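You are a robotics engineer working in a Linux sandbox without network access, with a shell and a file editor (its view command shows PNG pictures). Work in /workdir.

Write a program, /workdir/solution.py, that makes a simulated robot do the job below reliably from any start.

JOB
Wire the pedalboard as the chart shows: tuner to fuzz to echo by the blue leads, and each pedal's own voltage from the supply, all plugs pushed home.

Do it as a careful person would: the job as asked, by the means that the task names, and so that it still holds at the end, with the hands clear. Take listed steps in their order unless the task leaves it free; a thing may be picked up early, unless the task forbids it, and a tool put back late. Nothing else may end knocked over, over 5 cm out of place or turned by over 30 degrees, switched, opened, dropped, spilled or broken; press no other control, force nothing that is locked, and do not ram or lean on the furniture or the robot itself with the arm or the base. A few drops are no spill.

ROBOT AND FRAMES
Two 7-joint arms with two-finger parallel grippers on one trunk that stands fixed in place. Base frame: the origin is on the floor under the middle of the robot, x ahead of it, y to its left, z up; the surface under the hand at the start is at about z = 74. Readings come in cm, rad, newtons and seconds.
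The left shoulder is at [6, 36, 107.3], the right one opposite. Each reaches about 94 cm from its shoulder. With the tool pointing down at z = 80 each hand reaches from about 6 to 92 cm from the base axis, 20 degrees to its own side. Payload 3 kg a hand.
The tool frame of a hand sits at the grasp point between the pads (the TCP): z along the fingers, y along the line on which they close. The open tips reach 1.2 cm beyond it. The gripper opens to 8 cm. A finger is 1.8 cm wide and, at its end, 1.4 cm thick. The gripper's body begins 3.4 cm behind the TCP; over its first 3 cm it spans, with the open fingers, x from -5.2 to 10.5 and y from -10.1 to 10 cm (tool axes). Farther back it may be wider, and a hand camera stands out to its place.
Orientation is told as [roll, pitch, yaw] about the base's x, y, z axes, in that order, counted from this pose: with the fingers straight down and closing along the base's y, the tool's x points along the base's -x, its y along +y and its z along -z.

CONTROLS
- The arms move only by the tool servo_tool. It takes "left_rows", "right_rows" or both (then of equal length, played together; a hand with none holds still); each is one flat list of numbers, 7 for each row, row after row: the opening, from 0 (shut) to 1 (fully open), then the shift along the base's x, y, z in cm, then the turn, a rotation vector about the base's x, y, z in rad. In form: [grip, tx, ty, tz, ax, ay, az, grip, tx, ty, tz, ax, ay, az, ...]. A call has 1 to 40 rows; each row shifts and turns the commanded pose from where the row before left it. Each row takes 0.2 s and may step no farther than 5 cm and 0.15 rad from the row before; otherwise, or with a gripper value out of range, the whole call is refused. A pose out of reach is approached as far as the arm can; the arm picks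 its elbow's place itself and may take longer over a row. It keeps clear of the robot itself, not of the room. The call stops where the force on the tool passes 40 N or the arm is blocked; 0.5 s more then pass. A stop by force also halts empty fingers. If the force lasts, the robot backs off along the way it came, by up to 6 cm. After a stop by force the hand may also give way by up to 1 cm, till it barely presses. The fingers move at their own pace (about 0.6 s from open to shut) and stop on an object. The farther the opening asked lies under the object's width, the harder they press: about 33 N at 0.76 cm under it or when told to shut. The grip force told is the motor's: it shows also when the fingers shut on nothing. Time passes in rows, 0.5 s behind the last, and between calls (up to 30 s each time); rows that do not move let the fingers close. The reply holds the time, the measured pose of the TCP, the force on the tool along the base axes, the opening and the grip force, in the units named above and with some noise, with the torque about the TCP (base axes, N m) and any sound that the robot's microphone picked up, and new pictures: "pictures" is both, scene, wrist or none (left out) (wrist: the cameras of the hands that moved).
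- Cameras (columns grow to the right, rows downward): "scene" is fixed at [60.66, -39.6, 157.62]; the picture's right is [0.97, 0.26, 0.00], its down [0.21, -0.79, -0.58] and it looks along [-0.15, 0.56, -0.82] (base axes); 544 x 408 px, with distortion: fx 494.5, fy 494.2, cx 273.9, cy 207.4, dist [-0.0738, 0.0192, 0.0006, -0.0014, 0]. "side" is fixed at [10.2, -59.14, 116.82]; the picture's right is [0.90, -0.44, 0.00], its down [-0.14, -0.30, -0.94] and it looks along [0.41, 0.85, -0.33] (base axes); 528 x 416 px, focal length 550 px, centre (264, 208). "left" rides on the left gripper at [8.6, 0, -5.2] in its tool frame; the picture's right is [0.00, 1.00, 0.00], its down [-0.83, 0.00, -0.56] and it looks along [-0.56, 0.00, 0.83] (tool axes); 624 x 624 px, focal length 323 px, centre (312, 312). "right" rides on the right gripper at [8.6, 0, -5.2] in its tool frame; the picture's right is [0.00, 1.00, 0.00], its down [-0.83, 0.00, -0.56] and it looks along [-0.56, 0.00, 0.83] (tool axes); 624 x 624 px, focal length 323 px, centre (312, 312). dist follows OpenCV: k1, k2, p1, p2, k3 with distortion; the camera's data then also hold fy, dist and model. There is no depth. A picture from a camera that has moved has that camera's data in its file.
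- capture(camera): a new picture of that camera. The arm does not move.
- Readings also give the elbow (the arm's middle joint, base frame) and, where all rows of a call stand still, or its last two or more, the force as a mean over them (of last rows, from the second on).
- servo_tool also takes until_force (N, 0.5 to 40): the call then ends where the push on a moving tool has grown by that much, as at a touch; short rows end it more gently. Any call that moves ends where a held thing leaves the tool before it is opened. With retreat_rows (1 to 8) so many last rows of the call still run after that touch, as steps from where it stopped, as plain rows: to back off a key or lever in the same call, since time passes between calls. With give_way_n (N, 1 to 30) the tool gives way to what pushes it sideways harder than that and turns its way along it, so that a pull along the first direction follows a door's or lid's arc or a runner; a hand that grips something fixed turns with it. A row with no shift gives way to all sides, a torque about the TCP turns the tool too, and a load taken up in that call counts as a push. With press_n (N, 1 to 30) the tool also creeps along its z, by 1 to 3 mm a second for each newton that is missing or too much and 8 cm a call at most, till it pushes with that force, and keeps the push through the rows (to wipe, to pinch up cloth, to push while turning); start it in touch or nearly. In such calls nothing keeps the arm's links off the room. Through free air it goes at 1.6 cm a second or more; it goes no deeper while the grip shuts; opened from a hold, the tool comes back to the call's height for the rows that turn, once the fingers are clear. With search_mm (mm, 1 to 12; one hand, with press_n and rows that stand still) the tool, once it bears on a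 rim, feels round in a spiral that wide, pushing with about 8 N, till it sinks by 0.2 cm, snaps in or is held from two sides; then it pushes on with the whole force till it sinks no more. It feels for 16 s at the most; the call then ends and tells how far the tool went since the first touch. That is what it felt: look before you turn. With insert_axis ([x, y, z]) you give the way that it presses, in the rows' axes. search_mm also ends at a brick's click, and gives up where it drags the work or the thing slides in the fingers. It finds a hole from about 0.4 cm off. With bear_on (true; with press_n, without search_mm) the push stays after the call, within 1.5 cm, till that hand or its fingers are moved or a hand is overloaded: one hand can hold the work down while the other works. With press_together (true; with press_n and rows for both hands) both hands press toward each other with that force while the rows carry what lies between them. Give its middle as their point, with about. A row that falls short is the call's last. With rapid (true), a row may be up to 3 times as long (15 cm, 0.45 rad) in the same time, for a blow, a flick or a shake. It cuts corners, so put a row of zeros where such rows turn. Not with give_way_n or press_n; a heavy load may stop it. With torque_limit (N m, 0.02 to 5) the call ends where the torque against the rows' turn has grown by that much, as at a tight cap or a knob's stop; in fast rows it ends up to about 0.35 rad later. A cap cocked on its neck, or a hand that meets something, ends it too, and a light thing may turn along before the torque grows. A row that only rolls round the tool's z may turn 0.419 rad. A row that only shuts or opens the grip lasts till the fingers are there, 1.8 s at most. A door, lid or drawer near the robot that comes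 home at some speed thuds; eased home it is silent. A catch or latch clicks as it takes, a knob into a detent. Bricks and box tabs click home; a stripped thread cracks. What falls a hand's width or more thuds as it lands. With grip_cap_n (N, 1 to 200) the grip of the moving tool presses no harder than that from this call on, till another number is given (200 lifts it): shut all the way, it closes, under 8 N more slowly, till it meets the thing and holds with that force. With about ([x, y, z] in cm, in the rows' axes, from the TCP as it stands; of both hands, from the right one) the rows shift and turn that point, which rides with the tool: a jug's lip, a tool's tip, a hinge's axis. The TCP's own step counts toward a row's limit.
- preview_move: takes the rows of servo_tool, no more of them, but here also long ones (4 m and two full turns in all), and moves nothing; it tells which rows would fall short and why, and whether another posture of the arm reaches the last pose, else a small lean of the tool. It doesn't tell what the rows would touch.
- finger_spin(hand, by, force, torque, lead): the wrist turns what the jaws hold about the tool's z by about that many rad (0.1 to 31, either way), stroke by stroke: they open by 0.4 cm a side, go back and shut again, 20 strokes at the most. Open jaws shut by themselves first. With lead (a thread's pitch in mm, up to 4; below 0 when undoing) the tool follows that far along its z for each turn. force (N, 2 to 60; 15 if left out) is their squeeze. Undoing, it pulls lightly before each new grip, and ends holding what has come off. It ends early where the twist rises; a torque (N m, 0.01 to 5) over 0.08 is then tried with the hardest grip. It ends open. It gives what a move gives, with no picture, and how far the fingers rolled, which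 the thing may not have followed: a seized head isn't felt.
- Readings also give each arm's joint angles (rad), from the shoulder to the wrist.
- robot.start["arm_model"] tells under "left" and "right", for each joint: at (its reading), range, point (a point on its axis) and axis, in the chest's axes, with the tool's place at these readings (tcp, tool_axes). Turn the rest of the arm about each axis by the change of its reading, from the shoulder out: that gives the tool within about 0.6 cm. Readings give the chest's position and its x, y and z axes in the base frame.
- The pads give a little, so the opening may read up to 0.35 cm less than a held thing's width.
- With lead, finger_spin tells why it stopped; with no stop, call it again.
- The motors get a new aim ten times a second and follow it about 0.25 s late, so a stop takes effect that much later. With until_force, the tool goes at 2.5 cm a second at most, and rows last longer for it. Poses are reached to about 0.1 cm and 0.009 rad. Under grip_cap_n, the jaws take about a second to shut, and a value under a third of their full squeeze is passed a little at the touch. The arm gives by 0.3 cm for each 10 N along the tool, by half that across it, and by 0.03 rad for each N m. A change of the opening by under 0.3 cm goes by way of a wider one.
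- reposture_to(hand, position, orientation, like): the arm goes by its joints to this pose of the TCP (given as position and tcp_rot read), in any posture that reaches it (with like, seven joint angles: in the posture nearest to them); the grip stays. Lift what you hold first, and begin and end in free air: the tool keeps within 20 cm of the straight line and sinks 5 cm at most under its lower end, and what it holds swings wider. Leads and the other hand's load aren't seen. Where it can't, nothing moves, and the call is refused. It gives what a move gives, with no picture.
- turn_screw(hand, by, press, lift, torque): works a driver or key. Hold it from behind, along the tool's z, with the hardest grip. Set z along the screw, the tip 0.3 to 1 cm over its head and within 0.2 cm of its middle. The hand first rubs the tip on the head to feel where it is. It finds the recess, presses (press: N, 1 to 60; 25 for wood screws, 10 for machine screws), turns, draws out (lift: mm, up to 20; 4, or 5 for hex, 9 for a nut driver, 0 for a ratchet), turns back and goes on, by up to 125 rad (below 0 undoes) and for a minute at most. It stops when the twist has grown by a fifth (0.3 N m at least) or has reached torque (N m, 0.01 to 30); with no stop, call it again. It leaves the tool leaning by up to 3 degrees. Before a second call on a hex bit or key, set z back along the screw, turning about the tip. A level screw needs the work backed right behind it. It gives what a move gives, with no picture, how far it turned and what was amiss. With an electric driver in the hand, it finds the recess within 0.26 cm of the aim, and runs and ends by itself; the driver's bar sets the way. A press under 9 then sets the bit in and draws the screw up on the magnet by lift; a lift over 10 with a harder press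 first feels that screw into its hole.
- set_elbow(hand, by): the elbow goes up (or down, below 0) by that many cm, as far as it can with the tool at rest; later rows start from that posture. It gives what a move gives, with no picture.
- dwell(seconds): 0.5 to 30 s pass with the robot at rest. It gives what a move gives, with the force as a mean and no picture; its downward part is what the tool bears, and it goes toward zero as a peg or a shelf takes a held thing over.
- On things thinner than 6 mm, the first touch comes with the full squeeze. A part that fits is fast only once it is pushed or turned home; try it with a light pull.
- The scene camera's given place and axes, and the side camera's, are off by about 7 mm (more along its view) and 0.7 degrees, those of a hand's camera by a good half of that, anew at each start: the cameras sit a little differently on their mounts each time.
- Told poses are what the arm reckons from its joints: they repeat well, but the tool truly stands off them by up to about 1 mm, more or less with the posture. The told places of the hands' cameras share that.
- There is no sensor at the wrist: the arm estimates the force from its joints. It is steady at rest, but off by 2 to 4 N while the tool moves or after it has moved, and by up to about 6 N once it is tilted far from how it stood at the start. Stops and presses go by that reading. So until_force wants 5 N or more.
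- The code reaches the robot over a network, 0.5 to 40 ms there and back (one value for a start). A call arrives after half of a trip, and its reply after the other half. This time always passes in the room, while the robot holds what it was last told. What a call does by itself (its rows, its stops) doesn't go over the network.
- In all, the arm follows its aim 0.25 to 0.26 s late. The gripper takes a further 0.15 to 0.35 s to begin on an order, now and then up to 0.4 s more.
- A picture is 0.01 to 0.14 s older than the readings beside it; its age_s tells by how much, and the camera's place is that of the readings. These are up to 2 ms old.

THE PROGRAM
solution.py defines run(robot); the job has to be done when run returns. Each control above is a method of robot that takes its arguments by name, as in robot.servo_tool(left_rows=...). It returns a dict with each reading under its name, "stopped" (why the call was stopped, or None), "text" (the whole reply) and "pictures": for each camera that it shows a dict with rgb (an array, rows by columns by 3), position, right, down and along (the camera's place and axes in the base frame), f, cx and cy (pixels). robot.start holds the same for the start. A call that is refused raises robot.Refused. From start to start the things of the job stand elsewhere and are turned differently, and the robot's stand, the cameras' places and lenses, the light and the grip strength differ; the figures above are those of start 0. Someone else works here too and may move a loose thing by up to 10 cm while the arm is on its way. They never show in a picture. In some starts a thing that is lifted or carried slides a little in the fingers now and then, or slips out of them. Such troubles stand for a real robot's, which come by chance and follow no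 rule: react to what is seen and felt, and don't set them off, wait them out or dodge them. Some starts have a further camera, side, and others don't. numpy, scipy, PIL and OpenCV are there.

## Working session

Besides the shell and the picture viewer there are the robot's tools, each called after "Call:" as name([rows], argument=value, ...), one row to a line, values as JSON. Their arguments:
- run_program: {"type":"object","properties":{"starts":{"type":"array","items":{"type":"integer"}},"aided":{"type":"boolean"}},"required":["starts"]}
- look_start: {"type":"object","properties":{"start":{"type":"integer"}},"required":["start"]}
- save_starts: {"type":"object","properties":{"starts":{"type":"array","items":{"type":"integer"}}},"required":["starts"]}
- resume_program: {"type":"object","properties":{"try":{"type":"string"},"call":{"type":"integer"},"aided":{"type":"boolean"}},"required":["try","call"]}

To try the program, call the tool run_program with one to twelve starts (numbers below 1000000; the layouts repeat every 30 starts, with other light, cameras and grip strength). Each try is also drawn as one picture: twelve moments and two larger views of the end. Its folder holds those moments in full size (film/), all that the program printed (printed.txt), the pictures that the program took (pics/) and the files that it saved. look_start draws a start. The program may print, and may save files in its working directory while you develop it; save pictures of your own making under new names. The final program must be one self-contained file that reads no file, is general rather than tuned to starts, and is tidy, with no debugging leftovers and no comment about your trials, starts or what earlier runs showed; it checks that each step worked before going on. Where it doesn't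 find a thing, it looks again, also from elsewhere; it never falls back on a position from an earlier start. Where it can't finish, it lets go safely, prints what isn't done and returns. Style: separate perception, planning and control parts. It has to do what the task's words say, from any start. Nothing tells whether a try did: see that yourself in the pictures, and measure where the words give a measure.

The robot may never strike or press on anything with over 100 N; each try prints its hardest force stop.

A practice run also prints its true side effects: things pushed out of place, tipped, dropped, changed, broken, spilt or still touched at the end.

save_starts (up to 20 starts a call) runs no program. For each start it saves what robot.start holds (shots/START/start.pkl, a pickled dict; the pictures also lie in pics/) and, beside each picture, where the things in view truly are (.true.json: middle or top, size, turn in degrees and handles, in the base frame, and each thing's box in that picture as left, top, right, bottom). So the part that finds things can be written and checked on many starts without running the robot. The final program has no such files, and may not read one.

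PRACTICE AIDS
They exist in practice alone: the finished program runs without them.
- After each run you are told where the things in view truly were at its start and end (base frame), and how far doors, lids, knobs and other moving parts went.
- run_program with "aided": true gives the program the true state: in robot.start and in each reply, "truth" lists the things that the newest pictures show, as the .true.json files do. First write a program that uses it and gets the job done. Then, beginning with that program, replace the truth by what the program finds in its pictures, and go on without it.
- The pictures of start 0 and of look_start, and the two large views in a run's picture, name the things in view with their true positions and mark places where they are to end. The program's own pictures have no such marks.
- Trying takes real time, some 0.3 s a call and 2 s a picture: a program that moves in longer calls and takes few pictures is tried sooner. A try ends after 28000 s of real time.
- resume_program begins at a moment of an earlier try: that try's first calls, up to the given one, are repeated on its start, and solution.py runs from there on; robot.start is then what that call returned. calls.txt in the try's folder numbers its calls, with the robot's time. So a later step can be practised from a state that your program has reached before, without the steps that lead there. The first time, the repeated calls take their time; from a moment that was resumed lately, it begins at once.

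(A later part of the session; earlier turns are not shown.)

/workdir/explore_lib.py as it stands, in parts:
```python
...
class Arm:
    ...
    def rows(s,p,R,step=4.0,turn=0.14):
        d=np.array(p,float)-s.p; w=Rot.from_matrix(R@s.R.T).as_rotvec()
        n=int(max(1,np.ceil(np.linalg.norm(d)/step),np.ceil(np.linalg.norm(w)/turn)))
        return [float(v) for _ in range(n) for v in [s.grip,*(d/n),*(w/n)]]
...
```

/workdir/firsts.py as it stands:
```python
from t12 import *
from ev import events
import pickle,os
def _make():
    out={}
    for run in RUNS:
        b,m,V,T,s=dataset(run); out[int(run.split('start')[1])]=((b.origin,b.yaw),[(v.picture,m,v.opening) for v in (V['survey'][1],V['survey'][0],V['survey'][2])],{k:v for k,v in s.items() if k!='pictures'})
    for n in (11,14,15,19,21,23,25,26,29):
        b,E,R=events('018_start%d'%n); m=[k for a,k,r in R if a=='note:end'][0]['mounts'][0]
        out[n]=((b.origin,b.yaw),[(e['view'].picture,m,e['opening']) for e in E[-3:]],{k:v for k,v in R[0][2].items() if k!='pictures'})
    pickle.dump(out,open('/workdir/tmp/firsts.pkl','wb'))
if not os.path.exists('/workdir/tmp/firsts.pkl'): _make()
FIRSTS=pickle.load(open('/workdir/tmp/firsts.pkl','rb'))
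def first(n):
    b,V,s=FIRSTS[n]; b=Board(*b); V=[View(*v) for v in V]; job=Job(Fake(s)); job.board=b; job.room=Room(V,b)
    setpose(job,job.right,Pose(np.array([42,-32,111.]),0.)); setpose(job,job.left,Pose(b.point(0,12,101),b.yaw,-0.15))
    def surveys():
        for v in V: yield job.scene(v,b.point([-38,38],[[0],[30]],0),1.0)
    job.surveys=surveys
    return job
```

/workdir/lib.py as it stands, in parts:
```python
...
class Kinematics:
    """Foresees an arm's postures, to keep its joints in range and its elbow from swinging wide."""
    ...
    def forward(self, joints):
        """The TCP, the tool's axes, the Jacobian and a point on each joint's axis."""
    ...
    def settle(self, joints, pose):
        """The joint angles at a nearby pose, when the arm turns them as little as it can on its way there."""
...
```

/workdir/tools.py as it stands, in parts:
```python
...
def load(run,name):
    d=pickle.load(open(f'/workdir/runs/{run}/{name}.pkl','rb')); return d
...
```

```bash
cd /workdir && cp tmp/final_044.py solution.py && cat > tmp/elb11.py <<'E'
import sys; sys.path.insert(0,'/workdir')
from lib import *
import pickle
from multiprocessing import Pool
np.set_printoptions(precision=2,suppress=True,linewidth=200)
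D=pickle.load(open('/workdir/tmp/elb.pkl','rb'))
class P:
    def __init__(s,p,a): s.position,s.axes=p,a
def one(d):
    run,out,_,s=d; rows=[]
    K=Kinematics(s['arm_model']['left'],np.array(s['chest position']),s['chest axes'])
    for n,k,a,b in out:
        if n!='servo_tool' or 'left_rows' not in k or b['stopped'] or 'press_n' in k: continue
        R=np.reshape(k['left_rows'],(-1,7))[:,1:]
        if len(R)<3: continue
        q=np.array(a['left_joint angles']); pos,ax,_,_=K.forward(q); qs=[q]
        for r in R:
            pos=pos+r[:3]; ax=Rotation.from_rotvec(r[3:]).as_matrix()@ax; q=K.settle(q,P(pos,ax)); qs.append(q)
        qs=np.array(qs); q1=np.array(b['left_joint angles'])
        rows.append((np.hypot(qs[:,1],np.cos(qs[:,2])).min(),np.hypot(qs[:,1],qs[:,5]).min(),min((qs-K.limits[:,0]).min(),(K.limits[:,1]-qs).min()),abs(q-q1).max(),K.forward(q1)[3][3,1]-K.forward(q)[3][3,1],b['left_elbow'][1],len(R)))
    return rows
if __name__=='__main__':
    with Pool(2) as p: A=np.array(sum(p.map(one,D),[]))
    np.save('/workdir/tmp/elb11.npy',A)
    for name,col,edges in (('m',0,(0,0.2,0.3,0.4,0.5,0.6,0.8,9)),('b',1,(0,0.1,0.2,0.3,0.5,9)),('limit',2,(-9,0,0.04,0.1,0.2,0.3,0.4,9))):
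        for lo,hi in zip(edges,edges[1:]):
            s=A[(A[:,col]>=lo)&(A[:,col]<hi)&((A[:,2]>0.3)|(col==2))&((A[:,0]>0.4)|(col==0))]
            if len(s): print(name,lo,hi,len(s),'dq',np.percentile(s[:,3],[50,95,100]),'dy',np.percentile(s[:,4],[0,5,50,95,100]))
E
time python tmp/elb11.py
```

```text
m 0 0.2 11 dq [0.02 0.06 0.07] dy [-1.26 -0.91  0.12  0.99  1.26]
m 0.2 0.3 34 dq [0.02 0.08 0.16] dy [-4.19 -1.35  0.22  0.77  0.92]
m 0.3 0.4 84 dq [0.01 0.05 0.08] dy [-1.13 -0.43  0.15  0.75  1.38]
m 0.4 0.5 131 dq [0.01 0.03 0.05] dy [-1.02 -0.28  0.11  0.56  0.98]
m 0.5 0.6 221 dq [0.01 0.03 0.07] dy [-0.89 -0.23  0.07  0.51  0.94]
m 0.6 0.8 680 dq [0.01 0.04 0.07] dy [-1.18 -0.29 -0.01  0.33  0.6 ]
m 0.8 9 6688 dq [0.01 0.03 0.08] dy [-1.15 -0.22 -0.01  0.22  0.79]
b 0.1 0.2 34 dq [0.01 0.04 0.05] dy [-0.07 -0.06 -0.01  0.04  0.11]
b 0.2 0.3 83 dq [0.02 0.03 0.04] dy [-0.19 -0.17 -0.02  0.08  0.23]
b 0.3 0.5 775 dq [0.01 0.04 0.07] dy [-0.89 -0.29 -0.01  0.23  0.58]
b 0.5 9 6828 dq [0.01 0.03 0.08] dy [-1.18 -0.24 -0.    0.26  0.98]
limit -9 0 12 dq [0.17 1.18 1.42] dy [-18.09 -16.23  -1.94  -0.06   0.17]
limit 0 0.04 17 dq [0.1  0.16 0.17] dy [-1.75 -1.69 -0.82  0.08  0.28]
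limit 0.04 0.1 74 dq [0.03 0.17 0.33] dy [-3.1  -1.63 -0.11  0.2   0.46]
limit 0.1 0.2 161 dq [0.02 0.2  0.33] dy [-2.53 -1.92 -0.04  0.24  0.94]
limit 0.2 0.3 289 dq [0.01 0.04 0.16] dy [-0.92 -0.33 -0.    0.3   0.85]
limit 0.3 0.4 428 dq [0.01 0.04 0.07] dy [-1.15 -0.41 -0.    0.31  0.98]
limit 0.4 9 7292 dq [0.01 0.03 0.08] dy [-1.18 -0.23 -0.    0.25  0.94]
real	0m15.519s
user	0m28.152s
sys	0m0.148s
```

```bash
cd /workdir && md5sum solution.py && wc -l src/*.py && cat src/e_kinematics.py
```

```text
be5f7c947dad6c31fbe835808a073845  solution.py
   149 src/a_facts.py
   167 src/b_board.py
   403 src/c_table.py
   118 src/d_outline.py
    97 src/e_kinematics.py
   252 src/f_grasp.py
   138 src/f_moves.py
   361 src/f_outlook.py
   119 src/g_arm.py
   559 src/h_job.py
  2363 total
# ======================================================================================
# Planning: the arm's posture
# ======================================================================================

def glide(start, end, step, turn, eased=False):
    """Poses from `start` to `end`, at most `step` and `turn` apart."""
    count = max(np.linalg.norm(end.position - start.position) / step,
                np.hypot(end.yaw - start.yaw, end.tilt - start.tilt) / turn)
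    count = max(1, int(np.ceil(count * (1.5 if eased else 1))))
    shares = np.arange(1, count + 1) / count
    return [start.toward(end, share) for share in (shares ** 2 * (3 - 2 * shares) if eased else shares)]


class Kinematics:
    """Foresees an arm's postures, to keep its joints in range and its elbow from swinging wide."""
    ELBOW_OUT = {1: 2.0, -1: 12.0}     # beyond the left shoulder, where a wall may be close, and beyond the right
    SLACK = 1.5           # by so much the elbow may miss that
    LONGEST = 70.5        # from shoulder to wrist

    def __init__(self, model, chest, chest_axes):
        frame = np.array(chest_axes).T
        self.rest, self.limits = np.array(model["at"]), np.array(model["range"])
        self.axes = np.array(model["axis"]) @ frame.T
        self.axes /= np.linalg.norm(self.axes, axis=1, keepdims=True)
        self.points = np.array(model["point"]) @ frame.T + chest
        self.tcp = frame @ model["tcp"] + chest
        self.tool = frame @ np.array(model["tool_axes"]).T
        self.shoulder = self.points[1] * [1, 1, 0] + chest[2] * UP
        self.wrist = (self.points[4] - self.tcp) @ self.tool
        self.outward = np.sign(self.shoulder[1])

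    def forward(self, joints):
        """The TCP, the tool's axes, the Jacobian and a point on each joint's axis."""
        rotation, shift, axes, points = np.eye(3), np.zeros(3), [], []
        turns = Rotation.from_rotvec(self.axes * (joints - self.rest)[:, None]).as_matrix()
        for axis, point, turn in zip(self.axes, self.points, turns):
            axes.append(rotation @ axis)
            points.append(rotation @ point + shift)
            shift, rotation = shift + rotation @ (point - turn @ point), rotation @ turn
        tcp, axes, points = rotation @ self.tcp + shift, np.array(axes), np.array(points)
        return tcp, rotation @ self.tool, np.r_[np.cross(axes, tcp - points).T, axes.T], points

    def settle(self, joints, pose):
        """The joint angles at a nearby pose, when the arm turns them as little as it can on its way there."""
        for _ in range(4):
            tcp, axes, jacobian, _ = self.forward(joints)
            error = np.r_[pose.position - tcp, Rotation.from_matrix(pose.axes @ axes.T).as_rotvec()]
            step = np.linalg.lstsq(jacobian, error, rcond=None)[0]
            if abs(step).max() < 0.04:
                return joints + step
            joints = joints + np.linalg.lstsq(self.forward(joints + step / 2)[2], error, rcond=None)[0]
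        return joints

    def width(self, elbow):
        """How much farther out this place is than the elbow should be."""
        return (elbow[1] - self.shoulder[1]) * self.outward - self.ELBOW_OUT[self.outward]

    def tame_steps(self, joints, way):
        """All steps of this way; but if the elbow would swing well out on it, only those before it begins to."""
        postures = list(accumulate(way, self.settle, initial=joints))[1:]
        widths = np.array([self.width(self.forward(posture)[3][3]) for posture in postures])
        return len(way) if widths.max() < self.SLACK else int(np.argmax(widths > 0))

    def too_far(self, pose):
        """Whether the wrist, which stands off the tool's axis, is out of reach whichever way it stands."""
        shoulder = (self.shoulder - pose.position) @ pose.axes
        return np.hypot(np.hypot(*shoulder[:2]) - np.hypot(*self.wrist[:2]), shoulder[2] - self.wrist[2]) > self.LONGEST

    def follows(self, joints, start, poses):
        """Whether the arm gets through these poses from this posture."""
        for end in poses:
            for pose in glide(start, end, 5.0, 0.25):
                joints = self.settle(joints, pose)
                tcp, _, _, points = self.forward(joints)
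                if ((joints < self.limits[:, 0] + 0.04).any() or (joints > self.limits[:, 1] - 0.04).any()
                        or np.linalg.norm(tcp - pose.position) > 0.3 or self.width(points[3]) > 0
                        or np.linalg.norm(points[4] - self.shoulder) > self.LONGEST):
                    return False
            start = end
        return True

    def swung(self, joints, pose, sense):
        """The posture with the elbow a little farther in (sense 1) or out (-1)."""
        idle = 0.25 * np.linalg.svd(self.forward(joints)[2])[2][-1]
        return min((self.settle(joints + way * idle, pose) for way in (1, -1)),
                   key=lambda option: sense * self.width(self.forward(option)[3][3]))

    def posture_for(self, joints, start, poses):
        """The posture at `start`, as near the present one as may be, that gets through the poses."""
        if self.follows(joints, start, poses):
            return joints
        options = {1: joints, -1: joints}
        for _, sense in product(range(6), (1, -1)):
            options[sense] = self.swung(options[sense], start, sense)
            if self.follows(options[sense], start, (start, *poses)):
                return options[sense]
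        return None
```

```bash
cd /workdir && cat src/g_arm.py
```

```text
# ======================================================================================
# Control: one arm
# ======================================================================================

class Arm:
    """Moves one hand. Both arms share `readings`, the robot's newest reply, and the `sounds` heard lately."""
    ROW_TIME, MOST_ROWS, MOST_HALTS = 0.2, 40, 4
    PARKS = {"left": (38.0, 32.0), "right": (34.0, -42.0)}
    HAND_ROOM = 15.0              # from the line along which the parked hand opens

    def __init__(self, robot, side, readings, sounds):
        self.robot, self.side, self.readings, self.sounds = robot, side, readings, sounds
        self.kinematics = Kinematics(readings["arm_model"][side], np.array(readings["chest position"]),
                                     readings["chest axes"])
        self.asked_opening = FULL_OPENING
        self.mount, self.calibrated = np.zeros(6), False

    def read(self, name):
        return np.array(self.readings[f"{self.side}_{name}"], float)

    @property
    def pose(self):
        _, pitch, yaw = self.read("tcp_rot")
        return Pose(self.read("position"), yaw, -pitch)

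    @property
    def opening(self):
        return float(self.read("opening"))

    def note(self, reply):
        self.readings.update(reply)
        self.sounds.update(sound for sound in ("snap", "pop") if sound in str(reply.get("heard", "")))

    def look(self):
        self.note(self.robot.capture(camera=self.side))
        return View(self.readings["pictures"][self.side], self.mount, self.opening)

    def send(self, steps, **options):
        """Run rows of shift and turn; returns why they were stopped, or None."""
        rows = [float(value) for step in steps for value in (self.asked_opening / FULL_OPENING, *step)]
        self.note(self.robot.servo_tool(**{f"{self.side}_rows": rows}, **options))
        return self.readings["stopped"]

    def try_move(self, *poses, speed=22.0, turn_rate=0.7, eased=False, **options):
        """Go through these poses; returns why the arm was stopped, or None.

        Where the elbow is about to swing wide, the arm halts and changes its posture.
        """
        way = [pose for start, end in zip((self.pose, *poses), poses)
               for pose in glide(start, end, speed * self.ROW_TIME, turn_rate * self.ROW_TIME, eased)]
        position, steps, halts = self.pose.position, [], 0
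        axes = Rotation.from_euler("xyz", self.read("tcp_rot")).as_matrix() * [-1, 1, -1]
        for pose in way:
            steps.append([*(pose.position - position), *Rotation.from_matrix(pose.axes @ axes.T).as_rotvec()])
            position, axes = pose.position, pose.axes
        while way:
            stretch = way[:self.MOST_ROWS]
            count = self.kinematics.tame_steps(self.read("joint angles"), stretch)
            if count and (stopped := self.send(steps[:count], **options)):
                return stopped
            if count < len(stretch):
                if (halts := halts + 1) > self.MOST_HALTS:
                    raise Trouble(f"the {self.side} elbow would swing too wide")
                self.prepare(*stretch[count:])
            del way[:count], steps[:count]
        return None

    def move(self, *poses, within=1.0, **options):
        stopped = self.try_move(*poses, **options)
        if stopped or np.linalg.norm(self.pose.position - poses[-1].position) > within:
            raise Trouble(f"the {self.side} hand did not get there: {stopped or 'out of reach'}")

    def set_opening(self, opening):
        self.asked_opening = opening
        self.send([[0.0] * 6])

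    def barred(self, pose):
        """Whether this pose is plainly out of reach, or too near where the other hand is parked."""
        hand = pose.position - [[0.0], [15.0]] * pose.axes[:, 2]
        x, y = abs(hand[:, :2] - self.PARKS["right" if self.side == "left" else "left"]).T
        return self.kinematics.too_far(pose) or np.hypot(x, np.maximum(y - 10.0, 0)).min() < self.HAND_ROOM

    def posture_for(self, poses):
        if any(map(self.barred, poses)):
            return None
        return self.kinematics.posture_for(self.read("joint angles"), self.pose, poses)

    def reaches(self, *poses):
        return self.posture_for(poses) is not None

    def prepare(self, *poses):
        """In free air, swing the elbow to where it suits all of these poses."""
        joints = self.posture_for(poses)
        if joints is None:
            raise Trouble(f"the {self.side} arm has no posture for this move")
        if abs(joints - self.read("joint angles")).max() > 0.01:
            self.reposture(self.read("position"), self.read("tcp_rot"), joints)

    def reposture(self, position, orientation, joints):
        self.note(self.robot.reposture_to(hand=self.side, position=position.tolist(),
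                                          orientation=orientation.tolist(), like=joints.tolist()))

    def travel(self, pose):
        """Go to a pose through free air. An arm that has wound itself up first goes back to its resting posture.

        Where no change of posture is to be had, the arm finds its own way.
        """
        rest = np.array([42.0, 16.0 * self.kinematics.outward, TABLE + 37.0])
        with suppress(Trouble, self.robot.Refused):
            if not self.reaches(pose):
                self.try_move(self.pose.at_height(TABLE + 32.0))
                self.reposture(rest, STILL, self.kinematics.rest)
            self.prepare(pose)
        self.move(pose)

    def park(self):
        """Go up and aside, out of the other arm's way."""
        self.asked_opening = FULL_OPENING
        self.travel(Pose(np.array([*self.PARKS[self.side], TABLE + 37.0]), 0.0))
```

```bash
cd /workdir && cat tmp/elb11.py; echo ------; cat t13.py; echo -----; cat tmp/test_head.py; echo ----; cat tmp/elb10.py
```

```text
import sys; sys.path.insert(0,'/workdir')
from lib import *
import pickle
from multiprocessing import Pool
np.set_printoptions(precision=2,suppress=True,linewidth=200)
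D=pickle.load(open('/workdir/tmp/elb.pkl','rb'))
class P:
    def __init__(s,p,a): s.position,s.axes=p,a
def one(d):
    run,out,_,s=d; rows=[]
    K=Kinematics(s['arm_model']['left'],np.array(s['chest position']),s['chest axes'])
    for n,k,a,b in out:
        if n!='servo_tool' or 'left_rows' not in k or b['stopped'] or 'press_n' in k: continue
        R=np.reshape(k['left_rows'],(-1,7))[:,1:]
        if len(R)<3: continue
        q=np.array(a['left_joint angles']); pos,ax,_,_=K.forward(q); qs=[q]
        for r in R:
            pos=pos+r[:3]; ax=Rotation.from_rotvec(r[3:]).as_matrix()@ax; q=K.settle(q,P(pos,ax)); qs.append(q)
        qs=np.array(qs); q1=np.array(b['left_joint angles'])
        rows.append((np.hypot(qs[:,1],np.cos(qs[:,2])).min(),np.hypot(qs[:,1],qs[:,5]).min(),min((qs-K.limits[:,0]).min(),(K.limits[:,1]-qs).min()),abs(q-q1).max(),K.forward(q1)[3][3,1]-K.forward(q)[3][3,1],b['left_elbow'][1],len(R)))
    return rows
if __name__=='__main__':
    with Pool(2) as p: A=np.array(sum(p.map(one,D),[]))
    np.save('/workdir/tmp/elb11.npy',A)
    for name,col,edges in (('m',0,(0,0.2,0.3,0.4,0.5,0.6,0.8,9)),('b',1,(0,0.1,0.2,0.3,0.5,9)),('limit',2,(-9,0,0.04,0.1,0.2,0.3,0.4,9))):
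        for lo,hi in zip(edges,edges[1:]):
            s=A[(A[:,col]>=lo)&(A[:,col]<hi)&((A[:,2]>0.3)|(col==2))&((A[:,0]>0.4)|(col==0))]
            if len(s): print(name,lo,hi,len(s),'dq',np.percentile(s[:,3],[50,95,100]),'dy',np.percentile(s[:,4],[0,5,50,95,100]))
------
from firsts import *
from rp import say,sayg,state,survey_scene
import time
from multiprocessing import Pool
def tell(b,g,p):
    at='%.0f,%.0f '%b.local(g.pose.position)+'c%.1f'%g.cost
    if isinstance(p,Slide): return 'DRAG %s y%.1f by %.0f,%.0f'%(at,wrap(g.pose.yaw-b.yaw),*b.local(b.origin+p.shift))+' turn %.1f'%p.turn
    return '%s %s>%s land %.0f%s'%(p.plug.kind.name if p.plug else 'CORD%.1f'%g.width,at,p.socket.name if p.socket else 'LAY',p.landing.side,' lean' if p.landing.lean else '')
def seq(o,b,wired,leads,lays,shown=None):
    txt=[]
    while leads:
        opts=[]
        for lead in leads:
            others=leads-{lead}; wires=[w for w in CHART if w not in wired and w[0].kind is lead.kind]; lift=o.lift_cost(lead,wired,others)
            takes={p:o.take_cost(lead,p,wired,others) for p in lead.plugs+((None,) if lead in o.leads else ())}
            for plug,spot in takes.items():
                at='(%.0f,%.0f)'%b.local(plug.middle) if plug else '(U%.0f,%.0f)'%b.local(lead.apex.position)
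                for w in wires:
                    rest=o.remainder(wired|{w},others,lays)
                    if plug:
                        for la,side in o.landings(w,lead.bend(plug),wired,others)[:1]:
                            opts.append((lift+spot+la+rest+MISREAD_COST*lead.doubt,'%s%+d%s[%.1f %.1f %.1f]'%('BCDA'[CHART.index(w)],lead.bend(plug),at,spot,lift,la),wired|{w},others,lays))
                    if lead in o.leads: opts.append((lift+spot+LAY_COST+RETRY_COST+rest,'%s??%s[%.1f %.1f]'%('BCDA'[CHART.index(w)],at,spot,lift),wired|{w},others,lays))
                if wires and lays and lead in o.leads:
                    for laid,side in o.slots.items():
                        if laid.kind is lead.kind and o.lay_cost(laid,wired,others)<LAY_COST+1:
                            opts.append((lift+spot+o.lay_cost(laid,wired,others)+o.remainder(wired,others|{laid},lays-1),'lay%s>%.0f[%.1f %.1f]'%(at,side,spot,lift),wired,others|{laid},lays-1))
        if not opts: break
        _,t,wired,leads,lays=min(opts,key=lambda x:x[0]); txt.append(t)
    return ' '.join(txt)
def plan(job,leads):
    sc=next(iter(leads.values()))
    b=job.board; t=time.time()
    try: lead,c=job.decide(leads)
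    except Trouble as e: return 'TROUBLE %s'%e
    t2=time.time(); o=Outlook(sc,leads,job.memory); sides=sorted(set(o.slots.values()))
    out='%s L%.0f R%.0f %s %.0fs | '%(''.join(l.kind.name[2]+str(len(l.plugs))+'?'*int(l.doubt>0.15) for l in leads),sides[-1],sides[0],c and '%s %.1f %s'%(c.arm.side[0],c.cost,tell(b,c.grasp,c.move)),t2-t)
    if not c: return out+'UNWIRE '+wire_over(lead,sc,job.filled)[0].name
    others=o.leads-{lead}
    if isinstance(c.move,Slide): return out
    if c.move.socket: return out+seq(o,b,sc.wires|{w for w in CHART if c.move.socket in w},others,2)
    side=c.move.landing.side-c.move.landing.aside
    return out+seq(o,b,sc.wires,others|{min((l for l in o.slots if l.kind is lead.kind),key=lambda l:abs(o.slots[l]-side))},1)
def one(a):
    if ':' in a:
        run,t,*laid=a.split(':'); job,e=state(run,float(t)); job.memory.laid=[float(x) for x in laid]; job.memory.shuffles=len(laid)
        import rp; es=[x for x in rp._cache[run][1] if e['t']<=x['t']<e['t']+6 and x['pose'].position[2]>100]
        job.surveys=lambda:(survey_scene(job,x) for x in es); return a+' '+plan(job,job.sight_leads())
    job=first(int(a)); return a+' '+plan(job,job.sight_leads())
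if __name__=='__main__':
    with Pool(2) as p:
        for line in p.imap(one,sys.argv[1:] or [str(n) for n in sorted(FIRSTS)]): print(line,flush=True)
-----
def run(robot):
    readings=dict(robot.start); readings.setdefault("arm_model",{'left': {'at': [0.0932, -0.42726, 0.1295, 2.50629, 0.06161, 1.06099, 0.18151], 'range': [[-2.86234, 2.86234], [-1.72788, 1.72788], [-2.86234, 2.86234], [0.10472, 3.03687], [-2.86234, 2.86234], [-0.57596, 3.12414], [-3.64774, 2.07694]], 'point': [[6.0, 36.0, 0.0], [6.0, 36.0, 0.0], [-7.04, 37.22, 28.76], [0.28, 35.47, 32.15], [37.1, 28.21, 20.57], [37.1, 28.21, 20.57], [45.75, 26.62, 9.86]], 'axis': [[0.0, 0.0, -1.0], [0.0931, 0.9957, 0.0], [0.4126, -0.0386, -0.9101], [0.2093, 0.9764, 0.0535], [-0.8582, 0.1572, 0.4887], [0.18, 0.9837, -0.0003], [0.0007, 0.0001, 1.0]], 'slides': [False, False, False, False, False, False, False], 'tcp': [45.74, 26.62, -0.14], 'tool_axes': [[-1.0, -0.0005, 0.0007], [-0.0005, 1.0, -0.0001], [-0.0007, -0.0001, -1.0]]}, 'right': {'at': [0.37821, -0.05585, 0.11764, 2.04134, 0.00716, 1.15663, 0.49428], 'range': [[-2.86234, 2.86234], [-1.72788, 1.72788], [-2.86234, 2.86234], [0.10472, 3.03687], [-2.86234, 2.86234], [-0.57596, 3.12414], [-3.64774, 2.07694]], 'point': [[6.0, -36.0, 0.0], [6.0, -36.0, 0.0], [4.36, -36.65, 31.55], [11.6, -32.73, 32.01], [45.46, -14.48, 24.08], [45.46, -14.48, 24.08], [53.21, -10.32, 13.37]], 'axis': [[0.0, 0.0, 1.0], [-0.3693, 0.9293, 0.0], [-0.0519, -0.0206, 0.9984], [-0.4756, 0.8796, -0.0066], [0.8062, 0.4329, -0.4032], [-0.4731, 0.881, 0.0], [-0.0008, -0.0004, -1.0]], 'slides': [False, False, False, False, False, False, False], 'tcp': [53.2, -10.33, 3.37], 'tool_axes': [[-1.0, 0.0015, 0.0008], [0.0015, 1.0, -0.0004], [-0.0008, -0.0004, -1.0]]}})
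    arm=Arm(robot,"left",readings,set()); arm.asked_opening=FULL_OPENING
    note=arm.note
    def loud(reply):
        note(reply); print(reply["t"],reply["left_position"],reply["left_joint angles"],reply["left_elbow"],reply["stopped"],"LEANT" if "leant" in reply["text"] else "")
    arm.note=loud
----
import sys; sys.path.insert(0,'/workdir')
from lib import *
import pickle,time
np.set_printoptions(precision=2,suppress=True,linewidth=200)
R=[r for r in pickle.load(open('/workdir/tmp/elb5.pkl','rb')) if r]
rows,s=pickle.load(open('/workdir/tmp/elb2.pkl','rb')); K=Kinematics(s['arm_model']['left'],np.array(s['chest position']),s['chest axes'])
p0=Pose(np.array([64.94,20.37,79.11]),0.107,0.147)
R.append((211,[np.array([0.93, 0.745, -0.628, 2.018, 0.785, 0.478, -0.133])],0,0,np.array([45.]),0,p0,[p0.at_height(83),Pose(np.array([59.5,23.9,96.0]),0.107,0.147),Pose(np.array([56.9,25.5,107]),0.107,0.147)]))
for n,Qc,Ec,Qf,Ef,dq,st,poses in R:
    if Ef.max()<39.8: continue
    q=Qc[0]; here=st; log=[]; top=0
    for end in poses:
        way=glide(here,end,2.4,0.14); tucks=0
        while way:
            c=K.tame_steps(q,way[:40])
            for p in way[:c]:
                for pp in glide(here,p,1.0,0.05): q=K.settle(q,pp); top=max(top,K.forward(q)[3][3,1])
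                here=p
            if c<min(len(way),40):
                tucks+=1
                if tucks>10: log.append('FAIL'); break
                y0=K.forward(q)[3][3,1]; q2=K.posture_for(q,here,way[c:c+40])
                if q2 is None: log.append('NONE z%.0f'%here.position[2]); break
                log.append('dq %.1f'%abs(q2-q).max()); q=q2; log.append('z%.0f %.1f>%.1f q1 %.1f'%(here.position[2],y0,K.forward(q)[3][3,1],q[0]))
            del way[:c]
    print(n,'%.1f -> %.1f'%(Ef.max(),top),log)
```

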